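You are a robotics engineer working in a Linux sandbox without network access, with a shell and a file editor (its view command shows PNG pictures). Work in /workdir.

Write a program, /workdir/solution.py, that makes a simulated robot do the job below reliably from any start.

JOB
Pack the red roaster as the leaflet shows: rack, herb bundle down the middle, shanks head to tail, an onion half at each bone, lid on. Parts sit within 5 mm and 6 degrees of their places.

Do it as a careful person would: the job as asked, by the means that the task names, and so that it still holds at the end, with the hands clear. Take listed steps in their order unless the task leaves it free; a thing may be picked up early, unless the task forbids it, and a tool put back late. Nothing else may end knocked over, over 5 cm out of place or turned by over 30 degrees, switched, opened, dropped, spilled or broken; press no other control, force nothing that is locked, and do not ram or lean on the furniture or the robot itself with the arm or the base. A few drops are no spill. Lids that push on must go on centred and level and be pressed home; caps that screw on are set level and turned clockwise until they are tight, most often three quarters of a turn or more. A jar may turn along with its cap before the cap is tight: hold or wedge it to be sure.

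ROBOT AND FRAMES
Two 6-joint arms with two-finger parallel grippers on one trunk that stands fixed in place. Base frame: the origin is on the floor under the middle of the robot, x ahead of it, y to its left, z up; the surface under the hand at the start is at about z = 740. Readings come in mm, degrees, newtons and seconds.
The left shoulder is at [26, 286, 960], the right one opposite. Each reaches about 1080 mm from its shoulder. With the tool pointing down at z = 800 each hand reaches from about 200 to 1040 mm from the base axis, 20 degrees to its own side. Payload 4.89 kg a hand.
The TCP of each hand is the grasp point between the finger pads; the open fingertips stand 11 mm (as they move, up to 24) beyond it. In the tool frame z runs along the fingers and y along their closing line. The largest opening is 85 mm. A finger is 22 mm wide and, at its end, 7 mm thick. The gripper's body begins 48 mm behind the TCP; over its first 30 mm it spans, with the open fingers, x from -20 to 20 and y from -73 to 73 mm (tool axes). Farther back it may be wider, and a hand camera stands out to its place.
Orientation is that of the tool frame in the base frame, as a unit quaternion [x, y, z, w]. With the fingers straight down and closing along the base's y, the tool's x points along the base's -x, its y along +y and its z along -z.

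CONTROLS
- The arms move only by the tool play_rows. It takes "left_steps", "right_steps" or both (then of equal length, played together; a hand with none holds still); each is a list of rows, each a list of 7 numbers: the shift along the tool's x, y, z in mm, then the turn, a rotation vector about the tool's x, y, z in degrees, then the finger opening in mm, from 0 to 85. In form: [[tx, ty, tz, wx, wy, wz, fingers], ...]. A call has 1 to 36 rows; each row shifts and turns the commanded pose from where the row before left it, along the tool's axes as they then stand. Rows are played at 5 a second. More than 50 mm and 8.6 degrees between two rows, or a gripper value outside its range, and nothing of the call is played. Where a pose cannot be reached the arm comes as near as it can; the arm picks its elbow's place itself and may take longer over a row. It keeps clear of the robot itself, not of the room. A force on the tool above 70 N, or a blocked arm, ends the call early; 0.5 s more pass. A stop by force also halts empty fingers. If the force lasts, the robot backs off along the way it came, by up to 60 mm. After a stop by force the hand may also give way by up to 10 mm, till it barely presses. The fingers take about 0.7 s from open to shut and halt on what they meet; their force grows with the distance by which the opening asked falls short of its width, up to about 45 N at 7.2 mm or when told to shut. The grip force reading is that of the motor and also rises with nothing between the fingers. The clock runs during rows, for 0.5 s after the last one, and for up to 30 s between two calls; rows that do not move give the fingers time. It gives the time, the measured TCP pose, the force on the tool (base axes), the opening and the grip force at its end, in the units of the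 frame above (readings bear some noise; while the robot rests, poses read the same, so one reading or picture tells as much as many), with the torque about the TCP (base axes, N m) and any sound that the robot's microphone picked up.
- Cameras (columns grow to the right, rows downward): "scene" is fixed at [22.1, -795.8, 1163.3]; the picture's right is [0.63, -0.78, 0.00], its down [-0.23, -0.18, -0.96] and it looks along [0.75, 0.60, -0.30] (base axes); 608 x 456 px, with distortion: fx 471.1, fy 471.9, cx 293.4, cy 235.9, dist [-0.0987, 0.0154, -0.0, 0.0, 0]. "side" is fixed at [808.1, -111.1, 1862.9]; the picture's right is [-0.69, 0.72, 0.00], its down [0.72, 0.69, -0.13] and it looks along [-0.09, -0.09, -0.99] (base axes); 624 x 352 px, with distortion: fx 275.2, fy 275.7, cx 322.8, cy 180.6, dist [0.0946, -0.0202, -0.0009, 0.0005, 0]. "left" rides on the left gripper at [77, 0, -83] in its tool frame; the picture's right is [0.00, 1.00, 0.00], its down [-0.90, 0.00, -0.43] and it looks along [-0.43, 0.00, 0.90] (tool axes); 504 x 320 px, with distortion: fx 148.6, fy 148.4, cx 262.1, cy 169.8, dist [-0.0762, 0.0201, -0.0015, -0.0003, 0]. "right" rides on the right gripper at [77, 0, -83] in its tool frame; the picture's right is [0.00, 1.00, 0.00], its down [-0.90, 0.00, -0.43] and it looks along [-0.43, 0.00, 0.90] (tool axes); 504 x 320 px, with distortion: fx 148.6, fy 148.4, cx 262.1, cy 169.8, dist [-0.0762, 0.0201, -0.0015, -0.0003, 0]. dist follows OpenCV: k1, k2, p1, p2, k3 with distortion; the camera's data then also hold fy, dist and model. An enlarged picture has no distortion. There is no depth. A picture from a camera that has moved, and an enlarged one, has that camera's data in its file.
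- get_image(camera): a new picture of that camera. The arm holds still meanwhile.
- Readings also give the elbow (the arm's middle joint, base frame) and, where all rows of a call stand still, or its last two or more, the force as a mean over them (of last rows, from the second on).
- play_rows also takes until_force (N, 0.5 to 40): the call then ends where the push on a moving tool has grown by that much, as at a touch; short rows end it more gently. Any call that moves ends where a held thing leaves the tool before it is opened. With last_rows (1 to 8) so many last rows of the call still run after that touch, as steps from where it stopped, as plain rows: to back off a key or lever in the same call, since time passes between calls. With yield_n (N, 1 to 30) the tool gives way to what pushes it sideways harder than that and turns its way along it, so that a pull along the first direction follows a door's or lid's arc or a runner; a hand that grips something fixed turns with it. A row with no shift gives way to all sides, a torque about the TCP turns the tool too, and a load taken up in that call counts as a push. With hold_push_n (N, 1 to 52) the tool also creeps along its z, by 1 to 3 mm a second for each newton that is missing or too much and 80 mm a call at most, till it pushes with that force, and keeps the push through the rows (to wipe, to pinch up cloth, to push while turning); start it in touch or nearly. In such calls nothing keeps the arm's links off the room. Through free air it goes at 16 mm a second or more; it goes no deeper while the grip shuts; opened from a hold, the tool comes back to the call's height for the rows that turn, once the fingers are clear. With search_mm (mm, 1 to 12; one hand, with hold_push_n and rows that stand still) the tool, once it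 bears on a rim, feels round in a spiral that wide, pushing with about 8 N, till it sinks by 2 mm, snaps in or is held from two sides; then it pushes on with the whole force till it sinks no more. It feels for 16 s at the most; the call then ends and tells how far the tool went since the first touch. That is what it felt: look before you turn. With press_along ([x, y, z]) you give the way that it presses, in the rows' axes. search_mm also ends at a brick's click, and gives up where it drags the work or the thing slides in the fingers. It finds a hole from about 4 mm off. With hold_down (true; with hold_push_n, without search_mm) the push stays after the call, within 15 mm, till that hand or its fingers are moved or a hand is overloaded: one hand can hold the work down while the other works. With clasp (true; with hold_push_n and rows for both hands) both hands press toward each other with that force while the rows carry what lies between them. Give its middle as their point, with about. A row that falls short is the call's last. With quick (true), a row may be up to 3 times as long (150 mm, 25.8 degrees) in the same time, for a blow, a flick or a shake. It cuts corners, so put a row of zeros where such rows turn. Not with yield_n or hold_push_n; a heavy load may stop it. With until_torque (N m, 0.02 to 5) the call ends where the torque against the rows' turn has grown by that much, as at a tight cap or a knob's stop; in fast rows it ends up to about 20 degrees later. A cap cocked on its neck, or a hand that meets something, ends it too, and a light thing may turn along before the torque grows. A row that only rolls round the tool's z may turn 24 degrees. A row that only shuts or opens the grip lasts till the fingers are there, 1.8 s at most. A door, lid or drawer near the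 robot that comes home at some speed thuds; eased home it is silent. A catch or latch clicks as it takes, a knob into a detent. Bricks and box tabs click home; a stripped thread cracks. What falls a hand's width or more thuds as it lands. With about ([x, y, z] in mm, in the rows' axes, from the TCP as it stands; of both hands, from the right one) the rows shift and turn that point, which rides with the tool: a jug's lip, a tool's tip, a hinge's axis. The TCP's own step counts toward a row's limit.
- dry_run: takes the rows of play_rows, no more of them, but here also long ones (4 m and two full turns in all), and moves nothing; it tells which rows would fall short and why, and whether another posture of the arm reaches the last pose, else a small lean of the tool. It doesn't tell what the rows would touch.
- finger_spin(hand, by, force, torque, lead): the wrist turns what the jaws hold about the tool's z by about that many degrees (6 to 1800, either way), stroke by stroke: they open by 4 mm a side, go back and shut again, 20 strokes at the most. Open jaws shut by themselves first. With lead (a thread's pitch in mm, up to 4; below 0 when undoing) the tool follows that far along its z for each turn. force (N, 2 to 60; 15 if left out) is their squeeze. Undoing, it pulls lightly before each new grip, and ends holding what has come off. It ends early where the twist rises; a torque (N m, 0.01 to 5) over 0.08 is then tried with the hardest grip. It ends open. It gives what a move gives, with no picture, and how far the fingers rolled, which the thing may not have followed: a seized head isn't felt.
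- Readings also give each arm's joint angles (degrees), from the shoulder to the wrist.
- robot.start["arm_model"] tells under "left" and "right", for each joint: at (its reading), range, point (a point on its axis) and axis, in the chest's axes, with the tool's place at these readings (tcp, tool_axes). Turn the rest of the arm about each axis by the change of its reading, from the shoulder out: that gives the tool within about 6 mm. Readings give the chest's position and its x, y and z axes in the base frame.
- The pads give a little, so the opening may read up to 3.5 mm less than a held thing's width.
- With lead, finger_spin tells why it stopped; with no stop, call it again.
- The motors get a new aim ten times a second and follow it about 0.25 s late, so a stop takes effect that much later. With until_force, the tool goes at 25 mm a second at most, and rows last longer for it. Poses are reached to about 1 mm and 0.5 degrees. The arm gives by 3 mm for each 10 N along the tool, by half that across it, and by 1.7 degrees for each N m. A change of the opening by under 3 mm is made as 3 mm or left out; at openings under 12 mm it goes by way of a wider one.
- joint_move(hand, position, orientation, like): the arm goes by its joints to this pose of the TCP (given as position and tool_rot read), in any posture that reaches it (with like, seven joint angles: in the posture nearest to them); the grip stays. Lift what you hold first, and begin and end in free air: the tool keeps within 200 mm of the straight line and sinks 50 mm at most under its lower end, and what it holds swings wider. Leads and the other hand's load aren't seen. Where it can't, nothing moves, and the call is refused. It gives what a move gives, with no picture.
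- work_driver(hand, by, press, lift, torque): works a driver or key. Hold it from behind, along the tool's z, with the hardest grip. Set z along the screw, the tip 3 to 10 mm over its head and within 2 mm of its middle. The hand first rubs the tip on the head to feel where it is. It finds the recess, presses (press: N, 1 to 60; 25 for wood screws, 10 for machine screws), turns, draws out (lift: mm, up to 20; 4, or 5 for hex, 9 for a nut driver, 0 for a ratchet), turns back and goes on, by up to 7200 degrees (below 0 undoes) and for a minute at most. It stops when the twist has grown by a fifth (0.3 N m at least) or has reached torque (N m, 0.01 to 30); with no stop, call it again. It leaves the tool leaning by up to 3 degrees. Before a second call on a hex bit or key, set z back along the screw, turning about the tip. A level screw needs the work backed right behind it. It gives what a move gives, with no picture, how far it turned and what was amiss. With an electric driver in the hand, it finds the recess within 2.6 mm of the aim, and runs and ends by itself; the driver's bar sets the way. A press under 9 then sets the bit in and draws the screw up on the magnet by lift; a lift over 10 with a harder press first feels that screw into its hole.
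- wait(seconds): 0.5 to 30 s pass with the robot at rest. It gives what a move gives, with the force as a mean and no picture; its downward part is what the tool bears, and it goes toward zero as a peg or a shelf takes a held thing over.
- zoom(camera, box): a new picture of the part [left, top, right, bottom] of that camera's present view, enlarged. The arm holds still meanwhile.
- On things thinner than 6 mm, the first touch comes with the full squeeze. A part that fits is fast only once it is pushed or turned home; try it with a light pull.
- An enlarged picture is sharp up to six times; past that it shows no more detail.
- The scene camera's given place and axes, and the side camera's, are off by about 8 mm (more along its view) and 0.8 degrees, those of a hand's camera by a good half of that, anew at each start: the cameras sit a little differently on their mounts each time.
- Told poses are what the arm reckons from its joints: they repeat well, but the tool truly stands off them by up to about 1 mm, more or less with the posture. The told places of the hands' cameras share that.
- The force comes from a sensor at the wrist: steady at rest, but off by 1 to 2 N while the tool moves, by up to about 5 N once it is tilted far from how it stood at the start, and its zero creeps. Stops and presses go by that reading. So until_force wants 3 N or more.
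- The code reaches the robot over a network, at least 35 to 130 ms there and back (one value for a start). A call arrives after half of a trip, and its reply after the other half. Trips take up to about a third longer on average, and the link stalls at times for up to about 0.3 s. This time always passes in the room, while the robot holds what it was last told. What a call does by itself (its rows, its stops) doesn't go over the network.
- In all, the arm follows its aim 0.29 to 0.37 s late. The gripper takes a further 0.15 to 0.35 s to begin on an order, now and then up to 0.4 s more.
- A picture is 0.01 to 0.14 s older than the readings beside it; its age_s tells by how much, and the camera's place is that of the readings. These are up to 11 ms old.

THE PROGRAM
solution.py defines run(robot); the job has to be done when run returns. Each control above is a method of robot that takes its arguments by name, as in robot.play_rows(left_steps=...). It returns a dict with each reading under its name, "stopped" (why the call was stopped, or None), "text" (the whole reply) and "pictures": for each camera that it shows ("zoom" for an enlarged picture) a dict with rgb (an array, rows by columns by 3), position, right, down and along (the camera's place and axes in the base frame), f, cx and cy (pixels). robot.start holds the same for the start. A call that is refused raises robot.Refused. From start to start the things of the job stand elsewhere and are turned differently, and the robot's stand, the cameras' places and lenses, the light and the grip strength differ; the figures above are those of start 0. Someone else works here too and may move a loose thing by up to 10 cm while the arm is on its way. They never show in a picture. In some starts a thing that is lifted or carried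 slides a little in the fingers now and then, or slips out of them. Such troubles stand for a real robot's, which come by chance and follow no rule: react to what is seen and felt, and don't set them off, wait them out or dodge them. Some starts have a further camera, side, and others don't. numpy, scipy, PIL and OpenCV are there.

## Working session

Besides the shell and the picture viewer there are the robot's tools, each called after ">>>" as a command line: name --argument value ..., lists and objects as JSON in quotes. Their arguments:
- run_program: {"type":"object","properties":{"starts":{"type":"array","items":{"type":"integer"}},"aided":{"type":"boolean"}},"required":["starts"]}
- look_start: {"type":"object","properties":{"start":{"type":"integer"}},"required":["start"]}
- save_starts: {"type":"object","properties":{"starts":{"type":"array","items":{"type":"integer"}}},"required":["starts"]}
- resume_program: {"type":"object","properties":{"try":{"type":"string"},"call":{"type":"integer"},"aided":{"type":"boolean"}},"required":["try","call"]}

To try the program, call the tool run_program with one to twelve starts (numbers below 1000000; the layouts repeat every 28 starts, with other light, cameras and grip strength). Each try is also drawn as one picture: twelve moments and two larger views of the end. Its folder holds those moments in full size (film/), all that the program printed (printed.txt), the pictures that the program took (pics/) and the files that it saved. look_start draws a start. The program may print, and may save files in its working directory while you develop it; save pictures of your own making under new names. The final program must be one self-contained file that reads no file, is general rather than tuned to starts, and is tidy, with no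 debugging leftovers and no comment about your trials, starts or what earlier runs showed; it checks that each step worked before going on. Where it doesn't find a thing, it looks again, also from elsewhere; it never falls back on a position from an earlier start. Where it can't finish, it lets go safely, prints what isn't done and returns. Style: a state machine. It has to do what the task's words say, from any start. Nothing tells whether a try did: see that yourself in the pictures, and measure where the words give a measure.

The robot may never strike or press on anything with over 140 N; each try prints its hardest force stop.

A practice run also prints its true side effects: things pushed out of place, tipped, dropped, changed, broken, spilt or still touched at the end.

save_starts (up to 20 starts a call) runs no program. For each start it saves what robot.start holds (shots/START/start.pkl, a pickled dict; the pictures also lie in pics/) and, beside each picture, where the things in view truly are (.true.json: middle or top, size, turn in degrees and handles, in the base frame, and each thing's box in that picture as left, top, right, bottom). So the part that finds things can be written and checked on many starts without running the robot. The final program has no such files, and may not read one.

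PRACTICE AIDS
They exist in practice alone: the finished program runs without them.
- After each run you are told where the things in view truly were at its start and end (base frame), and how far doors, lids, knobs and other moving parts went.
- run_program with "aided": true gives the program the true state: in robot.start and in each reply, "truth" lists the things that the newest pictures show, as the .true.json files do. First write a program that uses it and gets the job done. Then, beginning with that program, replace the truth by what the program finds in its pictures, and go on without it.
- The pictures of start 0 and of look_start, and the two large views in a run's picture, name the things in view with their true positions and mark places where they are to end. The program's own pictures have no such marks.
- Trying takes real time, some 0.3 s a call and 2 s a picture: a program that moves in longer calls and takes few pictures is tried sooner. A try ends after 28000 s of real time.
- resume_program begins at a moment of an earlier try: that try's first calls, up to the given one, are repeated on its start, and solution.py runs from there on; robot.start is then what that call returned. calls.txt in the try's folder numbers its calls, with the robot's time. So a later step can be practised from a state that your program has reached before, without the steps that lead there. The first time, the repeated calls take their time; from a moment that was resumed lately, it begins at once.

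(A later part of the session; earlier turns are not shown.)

```bash
cd /workdir && cat src/a_base.py src/d_plan.py
```

```text
"""Pack the red roaster as its leaflet shows: rack, herb bundle, shanks, onion halves, lid.

Both hand cameras are calibrated on the holes of the rack. Every part is found by fitting its
shape to pictures from these cameras, taken with a grasp that keeps the gripper off its
neighbours, watched in the hand, set down and measured again. Food that the right arm cannot
take straight to its place is first put on a free spot of the table and stood upright there.

Lengths are in mm, angles in degrees, and a pose is a 4 x 4 matrix.
"""
import copy
import functools
import itertools
from collections import namedtuple

import cv2
import numpy as np
from scipy.ndimage import gaussian_filter1d, map_coordinates
from scipy.optimize import least_squares
from scipy.spatial import cKDTree
from scipy.spatial.transform import Rotation


# ---------------------------------------------------------------------------------------------
# Poses

def shift(x, y, z):
    pose = np.eye(4)
    pose[:3, 3] = x, y, z
    return pose


def twist(vector):
    """The pose of a shift (first three numbers) and a rotation vector (last three)."""
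    pose = shift(*vector[:3])
    pose[:3, :3] = cv2.Rodrigues(np.radians(np.asarray(vector[3:6], float)))[0]
    return pose


def untwist(pose):
    return np.r_[pose[:3, 3], Rotation.from_matrix(pose[:3, :3]).as_rotvec(degrees=True)]


def turn_x(angle):
    return twist((0, 0, 0, angle, 0, 0))


def turn_y(angle):
    return twist((0, 0, 0, 0, angle, 0))


def turn_z(angle):
    return twist((0, 0, 0, 0, 0, angle))


def level(x, y, z, yaw=0.0):
    return shift(x, y, z) @ turn_z(yaw)


def placed(pose, position):
    """The orientation of pose, at another position."""
    pose = pose.copy()
    pose[:3, 3] = position
    return pose


def inverse(pose):
    return np.linalg.inv(pose)


def apply(pose, points):
    return np.asarray(points, float) @ pose[:3, :3].T + pose[:3, 3]


def wrap(angle, period=360.0):
    return (angle + period / 2) % period - period / 2


def yaw_of(pose):
    return np.degrees(np.arctan2(pose[1, 0], pose[0, 0]))


def roll_of(pose):
    return np.degrees(np.arctan2(pose[2, 1], pose[2, 2]))


def pitch_of(pose):
    return -np.degrees(np.arcsin(np.clip(pose[2, 0], -1, 1)))


def tilt_of(pose):
    return np.degrees(np.arccos(np.clip(pose[2, 2], -1, 1)))


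def unit(vectors):
    return vectors / np.maximum(np.linalg.norm(vectors, axis=-1, keepdims=True), 1e-9)


def gap(a, b):
    """How far apart two poses are in the plane of the table."""
    return float(np.linalg.norm(a[:2, 3] - b[:2, 3]))


def miss_of(a, b):
    """How far apart two poses are in space."""
    return float(np.linalg.norm(a[:3, 3] - b[:3, 3]))


def oval(half_x, half_y, power, count):
    """Points round a superellipse."""
    angle = np.linspace(0, 2 * np.pi, count, endpoint=False)
    x, y = half_x * np.cos(angle), half_y * np.sin(angle)
    size = (np.abs(x / half_x) ** power + np.abs(y / half_y) ** power) ** (1 / power)
    return np.c_[x / size, y / size, np.zeros(count)]


# ---------------------------------------------------------------------------------------------
# The gripper, in the tool frame

DOWN = turn_y(180)


def fingertip(opening):
    """How far the fingertips stand beyond the TCP."""
    return np.sqrt(57.5 ** 2 - (opening / 2 - 5.5) ** 2) - 33.0


def fingertips(tool, opening):
    """The middles of both fingertips, for a tool pose."""
    return apply(tool, [(0, side * (opening / 2 + 4), fingertip(opening)) for side in (1, -1)])


def finger_blocks(opening):
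    """The links of one finger as convex blocks: half their width in x, and corners in y, z."""
    inner, tip, closed = opening / 2, fingertip(opening), 85.0 - opening
    knuckle = (inner + 31, tip - 47)
    crank = (68 - 0.0013 * closed ** 2, -87.5 + 0.3 * closed)
    return [
        (11.0, [(inner, tip), (inner + 7.5, tip), (inner + 7.5, tip - 37.5), (inner, tip - 37.5)]),
        (7.5, [(inner + 7, tip - 6.5), (inner + 13.5, tip - 6.5), (inner + 13.5, tip - 38),
               (inner + 7, tip - 38)]),
        (14.0, [(inner + 4, tip - 39), knuckle, crank, (19, -83), (7, -80), (inner, tip - 46)]),
        (19.5, [(0.7 * inner + 9, tip - 60), (19, -83), (7, -80), (0.7 * inner - 3, tip - 60)]),
        (15.0, [(0, -48), (17, -48), (42, -84), (0, -84)]),
    ]


# ---------------------------------------------------------------------------------------------
# Pictures

class View:
    """One enlarged picture from a hand camera, with the camera's place."""

    def __init__(self, picture, arm):
        self.rgb = np.asarray(picture["rgb"])
        self.focal, self.centre = picture["f"], np.array([picture["cx"], picture["cy"]])
        self.told = camera_pose(picture)
        self.tool = self.told @ inverse(arm.camera)
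        self.opening = arm.opening
        self.size = np.array(self.rgb.shape[1::-1])
        self.colour = blurred(self.rgb.astype(np.float32), 0.7)
        self.remount(arm.mount)

    def remount(self, mount):
        """Use this correction of the camera's told pose; mark what the fingers leave in sight."""
        self.pose = self.told @ mount
        self.eye = self.pose[:3, 3]
        self.free = np.ones(self.rgb.shape[:2], np.uint8)
        for half, corners in finger_blocks(self.opening):
            block = np.array([(x + dx, y + dy, z + dz) for y, z in corners for x in (-half, half)
                              for dx, dy, dz in 1.5 * np.r_[np.eye(3), -np.eye(3)]])
            for side in (1, -1):
                fill_hull(self.free, self.project(apply(self.tool, block * [1, side, 1])), 0)

    def project(self, points, pose=None):
        pose = self.pose if pose is None else pose
        local = (points - pose[:3, 3]) @ pose[:3, :3]
        return self.focal * local[..., :2] / np.maximum(local[..., 2:], 5.0) + self.centre

    def rays(self, pixels):
        flat = (np.asarray(pixels, float) - self.centre) / self.focal
        return flat @ self.pose[:3, :2].T + self.pose[:3, 2]

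    def on_plane(self, pixels, z):
        rays = self.rays(pixels)
        return self.eye + rays * (z - self.eye[2]) / np.minimum(rays[..., 2:], -1e-3)

    def mm_per_pixel(self, points):
        return (points - self.eye) @ self.pose[:3, 2] / self.focal

    def sees(self, pixels):
        return sample(self.free, pixels, order=0) > 0

    def cast(self):
        """The hues of the palest parts of the picture, which should be grey."""
        pale = self.colour.min(2)
        return np.array(hues(np.median(self.colour[pale >= np.percentile(pale, 70)], 0)))


def camera_pose(picture):
    pose = shift(*picture["position"])
    axes = np.array([picture["right"], picture["down"], picture["along"]], float).T
    pose[:3, :3] = Rotation.from_matrix(axes).as_matrix()
    return pose


def sample(image, pixels, order=1):
    """The values of an image at these pixels, zero outside it."""
    if image.ndim == 3:
        return np.stack([sample(image[..., k], pixels) for k in range(image.shape[2])], -1)
    return map_coordinates(image, [pixels[..., 1], pixels[..., 0]], order=order)


def blurred(image, sigma):
    return cv2.GaussianBlur(image, (0, 0), sigma)


def fill_hull(image, pixels, value):
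    corners = np.round(np.clip(pixels, -2e4, 2e4) * 8).astype(np.int32)
    cv2.fillConvexPoly(image, cv2.convexHull(corners), value, shift=3)


# ---------------------------------------------------------------------------------------------
# The arms

TABLE = 740.0
TRAVEL = TABLE + 170.0      # height of the TCP at which a hand and its load pass over everything
MOST_KNOCKS = 2             # hard stops after which an arm stays where it is
PARKED = {"left": (340, 680, 1060), "right": (430, -480, 1060)}
LINKS = (242.0, 100.0, 134.0)   # lengths from the TCP back to each wrist joint in turn
STRETCH = 816.0                 # length from the shoulder to the wrist, with the elbow straight


class Retry(Exception):
    """The step did not go as planned: look afresh and do it again."""


class GiveUp(Exception):
    """The job cannot be finished."""


class Arm:
    """Moves one arm and takes its pictures."""

    def __init__(self, robot, name):
        self.robot, self.name = robot, name
        self.side = 1 if name == "left" else -1
        self.reading = robot.start
        self.shoulder = np.add(robot.start["chest position"],
                               robot.start["arm_model"][name]["point"][0])
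        picture = robot.start["pictures"][name]
        self.camera = inverse(self.pose) @ camera_pose(picture)     # as told, in the tool frame
        self.lens = picture["f"], np.array([picture["cx"], picture["cy"]])
        self.frame = np.array(np.shape(picture["rgb"])[1::-1])
        self.mount = np.eye(4)      # from the camera's told pose to its true one
        self.asked = 85.0           # the opening that the fingers are sent to
        self.knocks = 0

    @property
    def pose(self):
        pose = shift(*self.reading[self.name + "_position"])
        pose[:3, :3] = Rotation.from_quat(self.reading[self.name + "_tool_rot"]).as_matrix()
        return pose

    @property
    def opening(self):
        return self.reading[self.name + "_width"]

    @property
    def squeeze(self):
        return self.reading[self.name + "_finger_force"]

    def bearing(self, point):
        """The direction from the shoulder to a point."""
        return np.degrees(np.arctan2(*(point - self.shoulder)[1::-1]))

    def wrist(self, pose):
        """The middles of the three wrist joints at a tool pose, from the tool to the forearm."""
        last = pose[:3, 3] - LINKS[0] * pose[:3, 2]
        x, y, _ = last - self.shoulder
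        heading = np.arctan2(y, x) + self.side * np.arcsin(min(LINKS[2] / np.hypot(x, y), 0.99))
        across = np.array([-np.sin(heading), np.cos(heading), 0.0])
        middle = last - LINKS[1] * unit(np.cross(pose[:3, 2], across))
        return np.array([last, middle, middle + self.side * LINKS[2] * across])

    def reach(self, pose):
        """What is left of the arm's reach (mm) and the last joint's angle, at a tool pose."""
        last, middle, first = self.wrist(pose)
        x, y, _ = (last - middle) @ pose[:3, :3]
        return STRETCH - np.linalg.norm(first - self.shoulder), -np.degrees(np.arctan2(y, -x))

    def reaches(self, pose, margin=6.0):
        """Whether the arm gets to a tool pose without folding the gripper against its wrist."""
        spare, spin = self.reach(pose)
        _, middle, first = self.wrist(pose)
        fold = unit(first - middle) @ pose[:3, 2]
        return spare > margin and abs(spin) < 168.0 and -0.9 < fold < 0.74

    def path(self, start, goal, step, turn):
        """Poses along a straight way on which the last joint keeps within its range."""
        def split(pose):
            """A pose as position, lean and yaw, the yaw counted as the last joint has it."""
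            lean = np.cross([0, 0, -1.0], pose[:3, 2])
            lean = unit(lean) * np.degrees(np.arccos(np.clip(-pose[2, 2], -1, 1)))
            yaw = yaw_of(twist(np.r_[0, 0, 0, -lean]) @ pose @ DOWN)
            usual = self.bearing(pose[:3, 3]) + self.reach(pose)[1]
            return np.r_[pose[:3, 3], lean, usual + wrap(yaw - usual)]

        first, last = split(start), split(goal)
        change = last - first
        angle = np.hypot(np.linalg.norm(change[3:6]), change[6]) + 0.2 * np.linalg.norm(change[3:6])
        count = int(max(1, np.ceil(np.linalg.norm(change[:3]) / step), np.ceil(angle / turn)))
        return [twist(q[:6]) @ turn_z(q[6]) @ DOWN for q in np.linspace(first, last, count + 1)[1:]]

    def play(self, poses, **options):
        """Play rows through these poses. Returns why the arm stopped early, or None."""
        if self.knocks > MOST_KNOCKS:
            raise GiveUp(f"the {self.name} arm keeps meeting something")
        poses = [self.pose] + list(poses)
        rows = [[*map(float, untwist(inverse(a) @ b)), float(self.asked)]
                for a, b in zip(poses, poses[1:])]
        for first in range(0, len(rows), 36):
            steps = {self.name + "_steps": rows[first:first + 36]}
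            self.reading = self.robot.play_rows(**steps, **options)
            reason = self.reading["stopped"]
            if reason:
                self.knocks += "its limit" in reason or "blocked" in reason
                return reason
        return None

    def move(self, *goals, step=45.0, turn=7.5, **options):
        """Move through these tool poses, by at most step mm and turn degrees in a row."""
        poses = [self.pose]
        for goal in goals:
            poses += self.path(poses[-1], goal, step, turn)
        return self.play(poses[1:], **options)

    def go(self, *goals, **options):
        """A move that nothing should stop."""
        reason = self.move(*goals, **options)
        if reason or miss_of(self.pose, goals[-1]) > 10:
            raise Retry(reason or f"the {self.name} arm falls short of its goal")

    def park(self):
        self.go(shift(*PARKED[self.name]) @ DOWN)

    def fingers(self, opening):
        self.asked = float(np.clip(opening, 0.0, 85.0))
        rows = [[0.0] * 6 + [self.asked]] * 3
        self.reading = self.robot.play_rows(**{self.name + "_steps": rows})

    def within_reach(self, pose):
        """The pose, drawn toward the shoulder as far as the arm needs."""
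        for _ in range(40):
            spare = self.reach(pose)[0]
            if spare > 6.0:
                break
            pose = shift(*unit(self.shoulder - pose[:3, 3])[:2] * (8.0 - spare), 0) @ pose
        return pose

    def picture(self, points):
        """An enlarged picture that holds these points."""
        local = apply(inverse(self.pose @ self.camera @ self.mount), points)
        pixels = self.lens[0] * local[:, :2] / np.maximum(local[:, 2:], 5.0) + self.lens[1]
        low, high = np.clip([pixels.min(0), pixels.max(0)], 0, self.frame)
        half = self.frame / 2 * np.clip(((high - low) / self.frame).max(), 1 / 6, 1.0)
        middle = np.clip((low + high) / 2, half, self.frame - half)
        box = [int(round(edge)) for edge in (*(middle - half), *(middle + half))]
        return View(self.robot.zoom(camera=self.name, box=box)["pictures"]["zoom"], self)

    def viewpoint(self, point, distance, slant=8.0, aside=0.0, swing=0.0):
        """A tool pose from which the camera sees a point clear of the fingers.

        The camera stands back from the point by the angle slant, and more where the reach needs
        it. aside moves it sideways by an angle, and swing turns the whole round the point.
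        """
        point = np.asarray(point, float)
        bearing = self.bearing(point) + self.side * 9.0
        for extra in range(0, 400, 4):
            back = min(slant + extra, 52.0)
            ease = max(0.0, 1 - max(0, extra - 20) / 60)
            frame = level(*point, bearing + swing * ease)
            away = distance + max(0, slant + extra - 52.0) * 4
            eye = apply(frame @ turn_y(-back) @ turn_x(-aside), [0, 0, away])
            pose = frame @ turn_y(min(0.0, 13.0 - back)) @ DOWN
            pose = placed(pose, eye - pose[:3, :3] @ self.camera[:3, 3])
            pose[2, 3] = max(pose[2, 3], TRAVEL - 25.0)
            if self.reaches(pose, 12.0):
                break
        return self.within_reach(pose)


def ball(point, radius, rise=None):
    """Points round a place, to frame a picture with."""
    rise = radius if rise is None else rise
    ring = oval(radius, radius, 2, 12) + np.asarray(point, float)
    return np.r_[ring, [np.add(point, [0, 0, rise]), np.add(point, [0, 0, -rise])]]


# ---------------------------------------------------------------------------------------------
# Planning how to take a part from where it lies to where it should lie

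ROOMY = 12.0                # more clearance than this gains nothing
APPROACH = 60.0             # the hand comes and goes slowly over this length
LIFT = 70.0                 # a part has to be within reach up to this far over where it rests
NUDGE = 36.0                # how far the fingers push a thing that they cannot grip
WRIST = 70.0                # room needed round the middle of a wrist joint

Stance = namedtuple("Stance", "cost pose floor")    # pose: of the part
Plan = namedtuple("Plan", "grip start goal pick_margin put_margin")


class Thing:
    """A part that has been seen."""

    def __init__(self, shape, pose):
        self.shape, self.pose = shape, pose
        self.is_level = self.is_staged = False
        self.bumps = []             # where fingertips were stopped on their way to it
        self.corrections = self.nudges = 0


def raised(pose, height):
    return shift(0, 0, height) @ pose


def backed(tool, length=APPROACH):
    """A tool pose drawn back from the part: as steeply up as the plane of the jaws allows."""
    return shift(*length * unit([0, 0, 1] - tool[2, 1] * tool[:3, 1])) @ tool


@functools.lru_cache(maxsize=None)
def gripper_points(opening):
    """Points all over the fingers, and on the connector, camera and wrist behind them."""
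    points = [(x, side * y, z)
              for half, corners in finger_blocks(opening)
              for a, b in zip(corners, corners[1:] + corners[:1])
              for y, z in np.linspace(a, b, int(np.hypot(*np.subtract(a, b)) / 5) + 1, False)
              for x in np.linspace(-half, half, 5) for side in (1, -1)]
    points += itertools.product((-54, -42, -31), (-20, 0, 20), (-73, -92, -111))
    points += [(x, y, z) for x, z in ((85, -73), (97, -95), (64, -83)) for y in (-13, 0, 13)]
    return np.concatenate([points] + [oval(40, 40, 2, 16) + [0, 0, z] for z in (-93, -135, -175)])


def clearance(points, things):
    """The least distance from these points to these things, up to ROOMY. Firm things give less."""
    points, room = points[points[:, 2] < TABLE + 105], ROOMY
    for thing in things:
        near = points[np.hypot(*(points - thing.pose[:3, 3]).T[:2]) < thing.shape.size + ROOMY]
        if len(near):
            least = thing.shape.distance(apply(inverse(thing.pose), near)).min()
            room = min(room, least, 2 * least if thing.shape.firm else least)
    return room


def hand_room(tool, opening, floor, others):
    """The clearance of the gripper at a pose and as it rises from there, and its lowest point."""
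    points = apply(tool, gripper_points(round(opening)))
    lowest = points[:, 2].min()
    if lowest < floor + 1.5:
        return -np.inf, lowest
    tips = points[points[:, 2] < lowest + 10]
    back = points[::3] + (backed(tool) - tool)[:3, 3]
    return clearance(np.r_[points, tips + [0, 0, 12], tips + [0, 0, 24], back], others), lowest


def wrist_is_clear(arm, tool, things):
    joints = arm.wrist(tool)
    lowest = joints[:, 2].min() - WRIST
    return lowest > TABLE + 105 or lowest > TABLE and all(
        thing.shape.distance(apply(inverse(thing.pose), joints)).min() > WRIST for thing in things)


def stance(shape, pose, cost=0.0):
    """A part that is not level may lean on something, with the table under the rest of it."""
    floor = apply(pose, shape.points)[:, 2].min() if tilt_of(pose) < 1 else TABLE
    return Stance(cost, pose, max(floor, TABLE))


def best_stance(arm, jaws, stances, others, least_room, budget, kerb=TABLE, bumps=()):
    """The cheapest of these stances for the jaws, with its full cost; None if all are over budget.

    Under the height kerb, and near the bumps, the fingers might meet something that is not known.
    """
    best = None
    for cost, pose, floor in stances:
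        tool = pose @ jaws.tool
        cost += (tilt_of(tool @ DOWN) / 30) ** 2 + 0.004 * abs(arm.reach(tool)[1])
        for bump, tip in itertools.product(bumps, fingertips(tool, jaws.width)):
            cost += 1.5 / (1 + (np.hypot(*(bump - tip)[:2]) / 10) ** 2)
        if cost < budget and all(map(arm.reaches, (tool, raised(tool, LIFT), backed(tool)))):
            room, lowest = hand_room(tool, jaws.width + 4, floor, others)
            if room >= least_room and wrist_is_clear(arm, tool, others):
                cost += 12 / (room + 3) + 0.15 * max(0.0, max(floor + 4, kerb) - lowest)
                if cost < budget:
                    best, budget = Stance(cost, pose, floor), cost
    return best


def finger_margin(jaws, held, others, widest=8):
    """How far to open each finger from the part: as near to it as to anything else."""
    def least_gap(margin):
        opening = jaws.width + 2 * margin
        return min(margin, hand_room(held.pose @ jaws.tool, opening, held.floor, others)[0])

    return max((margin for margin in (2, 3, 4, 6, 8) if margin <= widest), key=least_gap)


def plan_transfer(arm, thing, goals, others, mishaps):
    """The best grip by which an arm can take a thing to one of these stances, or None.

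    After mishaps a sure hold counts for more and room for less, and the choice is varied.
    """
    shape, chance = thing.shape, np.random.default_rng(mishaps)
    least_room = max(-2.0, 0.5 - 0.5 * mishaps - 1.5 * thing.is_staged)
    starts = [stance(shape, thing.pose @ turn) for turn in shape.turns()]
    grips = [grip._replace(cost=grip.cost * (1 + 0.3 * mishaps) + chance.uniform(0, 0.4 * mishaps))
             for grip in shape.grips(thing.pose)]
    best, budget = None, np.inf
    for grip in sorted(grips, key=lambda grip: grip.cost):
        if grip.cost >= budget:
            break
        pick = best_stance(arm, grip.entry, starts, others, least_room, budget - grip.cost,
                           TABLE + BOARD + 2, thing.bumps)
        put = pick and best_stance(arm, grip.hold, goals, others, least_room,
                                   budget - grip.cost - pick.cost)
        if put:
            best, budget = (grip, pick, put), grip.cost + put.cost + pick.cost
    if best is None:
        return None
    grip, pick, put = best
    widest = (8, 3, 2)[len(thing.bumps) // 2 % 3]
    return Plan(grip, pick.pose, put.pose, finger_margin(grip.entry, pick, others, widest),
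                finger_margin(grip.hold, put, others))


def shoulders(points, heading):
    """Stances of the shut fingertips from which to push these points: the lower, the better.

    Where there is no room behind the part, the fingers press on its top and draw it.
    """
    frame = level(*points.mean(0), heading)
    local = apply(inverse(frame), points)
    for across in np.linspace(-0.3, 0.3, 5) * np.ptp(local[:, 1]):
        strip = local[np.abs(local[:, 1] - across) < 9]
        top = strip[:, 2].max()
        for depth, yaw in itertools.product((0, 4, 8, 12), range(0, 360, 45)):
            ahead = strip[strip[:, 2] > top - depth - 0.5, 0]
            back = ahead.min() - 10 if depth else ahead.mean()
            yield Stance(0.4 * (12 - depth) + 0.04 * abs(across),
                         frame @ level(back, across, top - depth, yaw), TABLE + 4)


def plan_nudge(arm, thing, others, target, mishaps):
    """A tool pose from which to push a piece of food toward free room, and the way; or None."""
    chance = np.random.default_rng(mishaps)
    points = apply(thing.pose, thing.shape.points[::3])
    firm = [other for other in others if other.shape.firm]
    ways = [(0.05 * gap(shift(*way) @ thing.pose, target) + chance.uniform(0, 0.3 * mishaps)
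             - 0.5 * clearance(points + way, others), way) for way in oval(NUDGE, NUDGE, 2, 16)]
    best, budget = None, np.inf
    for cost, way in sorted(ways, key=lambda pair: pair[0])[:4]:
        stances = [start._replace(cost=cost + start.cost + chance.uniform(0, 0.2 * mishaps))
                   for start in shoulders(points, np.degrees(np.arctan2(way[1], way[0])))]
        for lean, pitch in itertools.product((0, -15, 15, -30, 30), repeat=2):
            jaws = pinch((0, 0, 0), 0.0, 0.0, lean, pitch).hold
            start = best_stance(arm, jaws, stances, others, 0.5, budget)
            if start and hand_room(shift(*way) @ start.pose @ jaws.tool, 0, TABLE, firm)[0] > 0:
                best, budget = (start.pose @ jaws.tool, way), start.cost
    return best
```

```bash
cd /workdir && cat src/e_job.py
```

```text
# ---------------------------------------------------------------------------------------------
# The job

Slot = namedtuple("Slot", "name shape pose")        # pose: in the roaster's frame

SLOTS = (
    Slot("rack", RACK, shift(0, 0, DECK)),
    Slot("herb bundle", HERB, shift(0, 0, DECK + HERB.rest)),
    Slot("left shank", SHANK, level(-28, 41, DECK + SHANK.rest, 0)),
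    Slot("right shank", SHANK, level(28, -41, DECK + SHANK.rest, 180)),
    Slot("far onion half", ONION, shift(70, 38, DECK + ONION.rest)),
    Slot("near onion half", ONION, shift(-70, -38, DECK + ONION.rest)),
    Slot("lid", LID, shift(0, 0, LID_SEAT)),
)
COUNTS = {ROASTER: 1, LID: 1, RACK: 1, SHANK: 2, ONION: 2, HERB: 1}

FIRST_LOOKS = ((800, -50), (800, 200), (800, -350), (680, -50), (900, 50))  # all over the table
RACK_LOOKS = ((420, 15, 0), (300, 30, -1), (260, 42, 0), (300, 30, 1),      # distance, slant, side
              (200, 8, 0))
NARROWEST = 12.2            # on their way to a narrower opening the fingers would let go
MOST_SETBACKS, MOST_TRANSFERS = 50, 90
BAD_FITS = (ValueError, cv2.error)      # what a fit to a picture with nothing in it may raise


class Job:
    """A state machine. Each state is a method that returns the next one, or None at the end.

        find_rack -> calibrate -> take_stock -> inspect -> choose -> finish
        choose -> aim -> measure -> make_plan -> grasp -> carry -> set_down -> inspect
        choose -> search -> inspect          the part that is due has not been seen
        aim -> nudge                         there is no grip on it
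        any state -> recover -> take_stock   a check has failed
    """

    def __init__(self, robot):
        self.robot = robot
        self.left, self.right = Arm(robot, "left"), Arm(robot, "right")
        self.arm = self.left
        self.things = []
        self.hints = {}             # for each shape, where to begin looking for a missing one
        self.filled = {}            # for each filled slot's name, the thing in it
        self.spots = []             # places where food may be put down: (position, cost)
        self.homes = {}             # where the rack and the lid stood on the table
        self.calibrated = []
        self.slots = []             # the empty slots of the step in hand
        self.line = []              # things to move for that step, of which one is enough
        self.queue = []             # those of them that have not been tried yet
        self.thing = None           # the one whose turn it is
        self.arms = []              # the arms that may take it, the better one first
        self.plan = None
        self.in_hand = None         # pose of the held thing in the tool frame
        self.fruitless = []         # the shapes sought in vain on the whole table
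        self.most_filled = 0
        self.mishaps = 0            # since the job last got further
        self.alarms = 0             # checks in a row at which something seemed to have moved
        self.setbacks = self.transfers = 0

    def run(self):
        state = self.find_rack
        while state and self.setbacks < MOST_SETBACKS + 3:
            try:
                state = state()
            except (Retry, self.robot.Refused, *BAD_FITS) as trouble:
                print(f"Setback: {trouble}")
                self.setbacks += 1
                state = self.recover if self.setbacks < MOST_SETBACKS else self.finish
            except GiveUp as reason:
                print(f"Cannot go on: {reason}")
                self.setbacks = max(self.setbacks + 1, MOST_SETBACKS)
                state = self.finish
        missing = [slot.name for slot in SLOTS if slot.name not in self.filled]
        print("Not in place: " + ", ".join(missing) if missing else "The roaster is packed.")

    # -- What is known ---------------------------------------------------------------------

    def known(self, shape):
        return [thing for thing in self.things if thing.shape is shape]

    def lacks(self, shape):
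        return len(self.known(shape)) < COUNTS[shape]

    def others(self, thing):
        return [other for other in self.things if other is not thing]

    def forget(self, thing):
        self.things = self.others(thing)
        self.hints[thing.shape] = thing.pose[:2, 3]
        self.vacate(thing)

    def vacate(self, thing):
        self.filled = {name: other for name, other in self.filled.items() if other is not thing}

    @property
    def roaster(self):
        return self.known(ROASTER)[0]

    def in_roaster(self, pose):
        return not self.lacks(ROASTER) and oval_distance(
            apply(inverse(self.roaster.pose), [pose[:3, 3]]), 121, 86)[0] < 0

    def covers(self, thing):
        """Whether a rack or lid lies on the roaster or leans on it."""
        return (thing.shape.firm and thing.pose[2, 3] > TABLE + 40
                and gap(thing.pose, self.roaster.pose) < 200)

    def contents(self):
        return [thing for thing in self.things
                if thing.shape is not ROASTER and self.in_roaster(thing.pose)]

    def move_roaster(self, pose):
        """Take a new measure of the roaster; what lies in it goes along."""
        pose = min((pose @ turn for turn in ROASTER.turns()),
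                   key=lambda turned: abs(wrap(yaw_of(turned) - yaw_of(self.roaster.pose))))
        change = pose @ inverse(self.roaster.pose)
        for thing in self.contents() + [self.roaster]:
            thing.pose = change @ thing.pose

    def fills(self, thing, slot):
        """Whether a thing lies well in a slot. At first it has to lie better than is asked."""
        error = inverse(self.roaster.pose @ slot.pose) @ thing.pose
        turned = 0.0 if thing.shape is ONION else abs(wrap(yaw_of(error), thing.shape.period))
        settled = thing.corrections >= 2 or self.filled.get(slot.name) is thing
        most_off, most_turned = (4.0, 5.0) if settled else (3.0, 3.5)
        return (thing.shape is slot.shape and thing.is_level
                and np.linalg.norm(error[:3, 3]) < most_off and turned < most_turned)

    # -- Looking ---------------------------------------------------------------------------

    def use(self, arm):
        """One arm works at a time, with the other one out of its way."""
        if arm is not self.arm:
            self.arm.park()
            self.arm = arm

    def nearer_arm(self, point):
        """The right arm, which serves the roaster, unless the point is too far for it."""
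        spare = [arm.reach(placed(DOWN, point))[0] for arm in (self.right, self.left)]
        return self.right if spare[0] > min(-30.0, spare[1]) and point[1] < 330 else self.left

    def look(self, arm, point, radius, distance, slant=8.0, aside=0.0, swing=0.0):
        self.use(arm)
        arm.go(arm.viewpoint(point, distance, slant, aside, swing))
        return arm.picture(ball(point, radius, 30))

    def look_twice(self, arm, point, radius, distance, aside):
        """A picture from either side; after a mishap from new places, in case of glare."""
        chance = np.random.default_rng(self.setbacks)
        slant, swing = chance.uniform((-4, -40), (14, 40)) if self.mishaps else (8.0, 0.0)
        first = aside if arm.pose[1, 3] > point[1] else -aside
        return [self.look(arm, point, radius, distance, slant, angle, swing)
                for angle in (first, -first)]

    def without_others(self, views, thing):
        """The views with all other food marked as out of sight."""
        for other in self.others(thing):
            views = [other.shape.hide(view, other.pose) for view in views]
        return views

    def refit(self, thing, views):
        """Measure a thing in two pictures. False if they do not show it near its last place."""
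        shape, views = thing.shape, self.without_others(views, thing)
        fits = [shape.measure(views, thing.pose)] + shape.locate(views, thing.pose[:3, 3], 30)
        pose, share = shape.best(views, fits)
        if share < shape.least_share or gap(pose, thing.pose) > 45:
            return False
        supports = (DECK,) if self.in_roaster(pose) and not shape.firm else shape.supports
        flat = shape.flattened(views, pose, share, supports)
        thing.pose, thing.is_level = (pose, False) if flat is None else (flat, True)
        return True

    def find_rim(self, views):
        """The roaster's pose, near its last one, and the share of its rim that fits."""
        last = self.roaster.pose
        guesses = [last] + ROASTER.candidates(views[0], last[:3, 3], 120)[:2]
        return max((ROASTER.measure(views, guess) for guess in guesses), key=lambda fit: fit[1])

    def scan(self, point, half, aside=16):
        """Look for whatever is missing, round a point of the table."""
        point = np.r_[point, TABLE + 25]
        views = self.look_twice(self.nearer_arm(point), point, half + 10, 200 + 0.85 * half, aside)
        for shape in COUNTS:
            rest = self.without_others(views, None)
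            for pose, _ in shape.locate(rest, point, half) if self.lacks(shape) else ():
                taken = any(gap(pose, thing.pose) < 60 if shape.firm else
                            thing.shape.distance(apply(inverse(thing.pose), [pose[:3, 3]]))[0] < 0
                            for thing in self.things if thing.shape is shape or not shape.firm)
                if self.lacks(shape) and not taken:
                    self.things.append(Thing(shape, pose))

    def seek(self, shape, scans):
        """Make these scans, for as long as a thing of this shape is missing."""
        for scan in scans:
            if self.lacks(shape):
                self.scan(*scan)

    def seek_everywhere(self, shape):
        x = self.homes[RACK][0, 3]
        places = list(itertools.product((x - 130, x + 90), range(-520, 521, 208)))
        places.sort(key=lambda place: np.linalg.norm(place - self.hints[shape]))
        self.seek(shape, [(place, 160) for place in places])

    def verify(self, is_unmoved, name):
        """Act on a single picture's word that something has moved, unless it always says so."""
        if not is_unmoved and self.alarms < 2:
            self.alarms += 1
            raise Retry(f"the {name} has moved")

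    def glance(self, border):
        """One picture of the thing whose turn it is, from where the hand stands."""
        thing = self.thing
        view = self.arm.picture(ball(thing.pose[:3, 3], thing.shape.size + border, 30))
        return self.without_others([view], thing)

    def check_thing(self):
        """See that the thing still lies where it is to be gripped."""
        shape, start = self.thing.shape, self.plan.start
        pose, share = shape.fit(self.glance(20), start, (10, 10, 1, 0.5, 0.5, 10), (8, 5, 3, 2.5))
        self.verify(share > 0.7 * shape.least_share and gap(pose, start) < 5, shape.name)

    def check_load(self):
        """See whether the thing has slid in the fingers, and allow for that."""
        shape, guess = self.thing.shape, self.thing.pose
        pose, share = shape.fit(self.glance(10), guess, (8, 1, 4, 1, 10, 2), (8, 5, 3, 2.5))
        slide, turn = np.linalg.norm(untwist(inverse(guess) @ pose).reshape(2, 3), axis=1)
        if share > 0.7 * shape.least_share and (shape is RACK or slide > 5 or turn > 7):
            self.in_hand = inverse(self.arm.pose) @ pose

    def check_roaster(self):
        """See that the roaster still stands under the food in the hand."""
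        view = self.arm.picture(apply(self.roaster.pose, ROASTER.points))
        pose, share = self.find_rim([self.thing.shape.hide(view, self.thing.pose)])
        self.verify(share > 0.35 and gap(pose, self.roaster.pose) < 5, ROASTER.name)

    # -- Handling --------------------------------------------------------------------------

    def feel_for(self, tool, **options):
        """Bring the open fingers to a tool pose. If they meet something, note where."""
        arm = self.arm
        arm.move(tool, **options)
        if miss_of(arm.pose, tool) > 3:
            self.thing.bumps.extend(fingertips(arm.pose, arm.opening))
            raise Retry(f"the fingers did not get to the {self.thing.shape.name}")

    def close_on_food(self, width):
        """Send the fingers well inside a width: at a mere touch they may shut with full force."""
        arm, bite = self.arm, self.thing.shape.bite
        arm.fingers(width - bite)
        if arm.squeeze < 1 and arm.asked - bite > NARROWEST:
            arm.fingers(arm.asked - bite)

    def holds(self):
        """Whether the thing is in the hand. A slack grip on food is taken up in small steps."""
        arm, shape = self.arm, self.thing.shape
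        for _ in range(0 if shape.firm else 4):
            lack = shape.squeeze - arm.squeeze
            if lack < 2.5 or arm.squeeze < 1 or arm.asked <= NARROWEST:
                break
            arm.fingers(max(NARROWEST, arm.asked - min(lack / 3.5, 2.5)))
        return arm.squeeze > 2.5 and arm.opening > 0.5 * self.plan.grip.hold.width

    def check_hold(self):
        if not self.holds():
            raise Retry(f"the {self.thing.shape.name} has left the hand")

    def hover(self, tool):
        """The tool pose over this one at which the hand and its load pass over everything."""
        rise = max(0.0, TRAVEL - tool[2, 3])
        if self.in_hand is not None:
            lowest = apply(tool @ self.in_hand, self.thing.shape.points)[:, 2].min()
            rise = max(rise, TABLE + 112 - lowest)
        return self.arm.within_reach(raised(tool, rise))

    def rise(self):
        """Lift the hand clear of everything, straight up for a start."""
        start = self.arm.pose
        if start[2, 3] < TRAVEL - 10:
            over = raised(start, min(LIFT, TRAVEL - start[2, 3]))
            self.arm.move(over, self.hover(start), step=20)

    def feel_down(self, tool):
        """Lower the load toward a tool pose until it rests. Gives how far over the pose that is."""
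        arm, touch = self.arm, self.thing.shape.touch
        clear = LIFT if self.mishaps or any(map(self.lacks, COUNTS)) else 35.0
        arm.go(self.hover(tool), raised(tool, LIFT), raised(tool, clear), step=15)
        if arm.move(raised(tool, 6), step=3.0, until_force=touch):
            self.check_hold()
            arm.go(raised(arm.pose, 6))
        arm.move(raised(tool, 4), raised(tool, -12), step=0.8, until_force=touch)
        return arm.pose[2, 3] - tool[2, 3]

    def let_go(self, margin):
        """Open each finger by a margin, and take the hand away."""
        arm = self.arm
        self.thing.pose, self.in_hand = arm.pose @ self.in_hand, None
        arm.fingers(arm.opening + 2 * margin + 1)
        arm.go(backed(arm.pose), step=10)
        self.rise()

    def put_back(self):
        self.rise()
        self.feel_down(self.plan.start @ inverse(self.in_hand))
        self.let_go(self.plan.pick_margin)

    def empty_hand(self):
        """Put back what the hand holds, or note where it was lost; then lift the hand clear."""
        arm = self.arm
        if self.in_hand is not None and self.holds():
            self.put_back()
        elif self.in_hand is not None:
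            self.thing.pose, self.in_hand = arm.pose @ self.in_hand, None
            self.forget(self.thing)
        if arm.pose[2, 3] < TRAVEL - 40:
            arm.fingers(max(arm.opening + 6, 20))
            arm.move(backed(arm.pose, 30), step=10)
        self.rise()

    def push(self, tool, way):
        """Lower the shut fingers to a tool pose, or until they touch, and push along a way."""
        arm = self.arm
        arm.asked = 0.0
        arm.go(self.hover(backed(tool)))
        arm.go(backed(tool), backed(tool, 10), step=4.0, until_force=5.0)
        arm.move(raised(tool, -4), step=0.8, until_force=3.5)
        arm.move(shift(*way) @ arm.pose, step=1.5, until_force=10.0)
        arm.move(shift(*-0.1 * way) @ arm.pose, backed(arm.pose, 30), step=10)
        self.rise()

    def spare_places(self):
        """Stances in which to put the thing down away from the roaster, for a better grip later."""
        thing, shape = self.thing, self.thing.shape
        if shape.firm:
            return [stance(shape, self.homes[shape] @ turn) for turn in shape.turns()
                    if shape in self.homes]
        chance, stances = np.random.default_rng(self.transfers), []
        yaws = [yaw_of(self.roaster.pose @ slot.pose) for slot in self.slots if slot.shape is shape]
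        for (spot, cost), (laying, lean_cost), yaw in itertools.product(
                self.spots, shape.layings(thing.pose), range(0, 360, 30)):
            pose = raised(level(*spot, yaw), -apply(laying, shape.points)[:, 2].min()) @ laying
            turn = min((abs(wrap(yaw - wanted, shape.period)) for wanted in yaws), default=0)
            cost += lean_cost + 0.008 * turn + chance.uniform(0, 0.4 * self.mishaps)
            if clearance(apply(pose, shape.points[::7]), self.others(thing)) > 8:
                stances.append(Stance(cost, pose, spot[2]))
        return stances

    # -- States ----------------------------------------------------------------------------

    def find_rack(self):
        """Look over the table for the rack's grid of holes."""
        for x, y in FIRST_LOOKS:
            point = np.array([x, y, TABLE + PLATE])
            view = self.look(self.nearer_arm(point), point, 260, 480, 18)
            for pose in RACK.guesses([view], point, 220):
                self.things = [Thing(RACK, placed(pose, (*pose[:2, 3], point[2])))]
                return self.calibrate
        raise GiveUp("the rack is nowhere to be seen")

    def calibrate(self):
        """Find how each camera sits on its hand, from pictures of the rack."""
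        rack, = self.things
        for arm in (self.right, self.left):
            if arm in self.calibrated:
                continue
            swing, sightings = 70 - 12 * (self.setbacks % 4), []
            for distance, slant, side in RACK_LOOKS:
                view = self.look(arm, rack.pose[:3, 3], 125, distance, slant, swing=side * swing)
                found = find_holes(view, placed(np.eye(4), rack.pose[:3, 3]), (150, 150))
                if found:
                    sightings.append((view, *found[1:]))
            if len(sightings) < 4:
                raise Retry("too few pictures show the rack")
            mount, pose, miss = calibrate(sightings)
            if miss > 0.8 + 0.2 * self.setbacks:
                raise Retry("the pictures of the rack do not agree")
            arm.mount, rack.pose = mount, pose
            self.calibrated.append(arm)
        self.homes[RACK] = rack.pose
        x, y = rack.pose[:2, 3]
        self.hints = {shape: np.array([x, y - 300] if shape.firm else [x + 20, y + 190])
                      for shape in COUNTS}
        return self.take_stock

    def take_stock(self):
        """Look for what is missing, where it is likeliest to be."""
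        x, y = self.homes[RACK][:2, 3]
        for shape in reversed(COUNTS):
            place = np.minimum(self.hints[shape], [x + 160, 560])
            self.seek(shape, [(place, 240), (place, 130)])
        self.seek_everywhere(ROASTER)
        if self.lacks(ROASTER):
            raise GiveUp("the roaster is nowhere to be seen")
        if not self.spots:
            near = max(self.roaster.pose[0, 3] - 70, x - 105)
            self.spots = [((near + dx, y, TABLE), dx / 60) for dx in (0, 70, 140)]
        return self.inspect

    def inspect(self):
        """Measure the roaster and what lies in it or on it."""
        roaster = self.roaster
        covers = [thing for thing in self.things if self.covers(thing)]
        middle = roaster.pose[:3, 3] + [0, 0, 70]
        views = self.look_twice(self.right, middle, 150, 260, 20 if covers else 12)
        if not covers:
            pose, share = self.find_rim(views)
            if share < ROASTER.least_share:
                self.forget(roaster)
                raise Retry("the roaster is not where it was")
            self.move_roaster(pose)
        food = [thing for thing in self.contents() if not thing.shape.firm]
        on_top = covers or food or self.contents()
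        lost = [thing for thing in on_top if not self.refit(thing, views)]
        for thing in lost:
            self.forget(thing)
        if lost:
            raise Retry(f"the {lost[0].shape.name} is not where it was in the roaster")
        self.filled = {slot.name: thing for slot in SLOTS for thing in self.contents()
                       if self.fills(thing, slot)}
        return self.choose

    def choose(self):
        """Take the leaflet's first step that is not done, and a thing to do it with.

        What lies askew in the roaster, or belongs to a later step, is moved first, from the top.
        """
        empty = [slot for slot in SLOTS if slot.name not in self.filled]
        if not empty:
            return self.finish
        self.transfers += 1
        if self.transfers > MOST_TRANSFERS:
            raise GiveUp("too many attempts")
        if len(self.filled) > self.most_filled:
            self.most_filled, self.mishaps = len(self.filled), 0
        shape = empty[0].shape
        self.slots = [slot for slot in empty if slot.shape is shape]
        later = SLOTS[SLOTS.index(self.slots[-1]) + 1:]
        for slot in later:
            if slot.shape is not shape:
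                self.filled.pop(slot.name, None)
        loose = [thing for thing in self.things if thing not in self.filled.values()]
        strays = [thing for thing in self.contents() if thing in loose]
        if strays:
            strays.sort(key=lambda thing: thing.shape.rest - thing.pose[2, 3]
                        + 6 * (thing.shape is shape))
            return self.line_up(strays, self.contents())
        if self.lacks(shape) and self.fruitless.count(shape) < 2:
            return self.search
        wanted = sorted((thing for thing in loose if thing.shape is shape),
                        key=lambda thing: gap(thing.pose, self.roaster.pose))
        if not wanted:
            raise GiveUp(f"no {shape.name} is to be seen")
        return self.line_up(wanted[:1], loose)

    def search(self):
        """Look in the roaster and all over the table for the part that is needed next."""
        shape, middle = self.slots[0].shape, self.roaster.pose[:2, 3]
        self.seek(shape, [(middle, 110, 8), (middle, 110, 22)])
        self.seek_everywhere(shape)
        if self.lacks(shape):
            self.fruitless.append(shape)
        return self.inspect

    def line_up(self, wanted, neighbours):
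        """Line up the things that should be moved, then the food that may be in their way."""
        def away(thing):
            return gap(thing.pose, wanted[0].pose)

        self.line = wanted + sorted((thing for thing in neighbours if thing not in wanted
                                     and not thing.shape.firm and away(thing) < 110), key=away)
        self.queue = [thing for thing in self.line if len(thing.bumps) < 6]
        return self.aim

    def aim(self):
        """Turn to the next thing in the queue, and rank the arms for it."""
        if not self.queue:
            return self.nudge
        thing = self.thing = self.queue.pop(0)
        first = self.right if thing.shape.firm else self.nearer_arm(thing.pose[:3, 3])
        self.arms = [first, self.left if first is self.right else self.right]
        return self.measure

    def nudge(self):
        """Nothing in the line can be gripped: push a piece of food toward free room."""
        for thing in self.line:
            thing.bumps = []
        food = [thing for thing in self.line if not thing.shape.firm]
        for thing in sorted(food, key=lambda thing: (thing.nudges, thing.shape.rest)):
            is_inside = self.in_roaster(thing.pose)
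            self.use(self.right if is_inside else self.nearer_arm(thing.pose[:3, 3]))
            target = self.roaster.pose if is_inside else shift(*self.spots[0][0])
            plan = plan_nudge(self.arm, thing, self.others(thing), target, self.mishaps)
            if plan:
                thing.nudges += 1
                self.push(*plan)
                break
        raise Retry(f"no grip on the {self.line[0].shape.name}")

    def measure(self):
        """Look closely at the thing, with the camera of the arm that is to take it."""
        thing, shape = self.thing, self.thing.shape
        if self.in_roaster(thing.pose):
            thing.corrections += 1
            self.arms = [self.right]
            self.use(self.right)
            return self.make_plan
        views = self.look_twice(self.arms[0], thing.pose[:3, 3], shape.size + 25,
                                max(230, 190 + shape.size), 20 if shape.firm else 25)
        before = thing.pose
        if not self.refit(thing, views):
            self.forget(thing)
            print(f"The {shape.name} is not where it was.")
            return self.take_stock
        if gap(before, thing.pose) > 15:
            return self.choose
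        if shape.firm and thing.is_level and thing.pose[2, 3] < TABLE + 20:
            self.homes[shape] = thing.pose
        return self.make_plan

    def make_plan(self):
        """Plan to take the thing to its slot if it is due, else to a spare place."""
        arm, thing, shape = self.arms[0], self.thing, self.thing.shape
        others = self.others(thing)
        places = [self.roaster.pose @ slot.pose for slot in self.slots if slot.shape is shape]
        goals = [stance(shape, place @ turn, 0.005 * gap(thing.pose, place))
                 for place in places for turn in shape.turns()]
        is_ready = shape is RACK or (not self.covers(thing) if shape is LID else thing.is_level)
        self.plan = None
        if goals and is_ready and arm is self.right and thing not in self.filled.values():
            self.plan = plan_transfer(arm, thing, goals, others, self.mishaps)
            self.mishaps += self.plan is None and thing.is_staged
        if not self.plan:
            self.plan = plan_transfer(arm, thing, self.spare_places(), others, self.mishaps)
        if self.plan:
            return self.grasp
        self.arms.pop(0)
        return self.measure if self.arms else self.aim

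    def grasp(self):
        """Close the fingers on the thing, and check their opening and their force."""
        arm, thing, plan = self.arm, self.thing, self.plan
        shape, (entry, hold, _) = thing.shape, plan.grip
        tool = plan.start @ entry.tool
        arm.asked = entry.width + 2 * plan.pick_margin
        arm.go(self.hover(backed(tool)))
        self.feel_for(backed(tool), step=4.0, until_force=6.0)
        self.check_thing()
        self.feel_for(tool, step=2.5, until_force=5.0)
        if shape.firm:
            arm.fingers(0)
        else:
            self.close_on_food(hold.width)
        if not self.holds() or not hold.width - 9 < arm.opening < entry.width + 6:
            thing.bumps.extend(fingertips(arm.pose, arm.opening))
            raise Retry(f"the fingers have not closed on the {shape.name} as they should")
        x, _, z = (inverse(arm.pose) @ tool)[:3, 3]     # along y the fingers have centred it
        self.in_hand = shift(x, 0, z) @ inverse(hold.tool)
        return self.carry

    def carry(self):
        """Bring the thing over its goal, and see that both are still as they were."""
        arm, thing, shape = self.arm, self.thing, self.thing.shape
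        is_raised = thing.is_level and thing.pose[2, 3] - shape.rest > TABLE + BOARD / 2
        if is_raised and not shape.firm and not self.in_roaster(thing.pose):
            self.spots.append(((*thing.pose[:2, 3], TABLE + BOARD), 3.0))
        self.vacate(thing)
        thing.bumps = []
        arm.go(raised(arm.pose, LIFT), self.hover(arm.pose), step=20)
        self.check_hold()
        arm.go(self.hover(self.plan.goal @ inverse(self.in_hand)), step=30, turn=6)
        self.check_hold()
        thing.pose = arm.pose @ self.in_hand
        if shape is not LID:
            self.check_load()
        if not shape.firm and self.in_roaster(self.plan.goal):
            self.check_roaster()
        self.alarms = 0
        return self.set_down

    def set_down(self):
        """Lower the thing until it rests. In the roaster it is let go only at its right height."""
        packing = self.in_roaster(self.plan.goal)
        height = self.feel_down(self.plan.goal @ inverse(self.in_hand))
        if packing and height > (6 if self.thing.shape is LID else 8):
            raise Retry(f"the {self.thing.shape.name} met something over its place")
        self.let_go(self.plan.put_margin)
        self.thing.is_staged = not packing
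        is_near = packing or self.in_roaster(self.plan.start) or self.thing.shape.firm
        return self.inspect if is_near else self.choose

    def recover(self):
        """Get the hand empty and clear, and doubt what was near it."""
        if len(self.calibrated) < 2:
            return self.find_rack
        self.empty_hand()
        self.mishaps += 1
        return self.take_stock

    def finish(self):
        """Leave the hands empty and clear of everything."""
        self.empty_hand()
        self.arm.park()


def run(robot):
    Job(robot).run()
```

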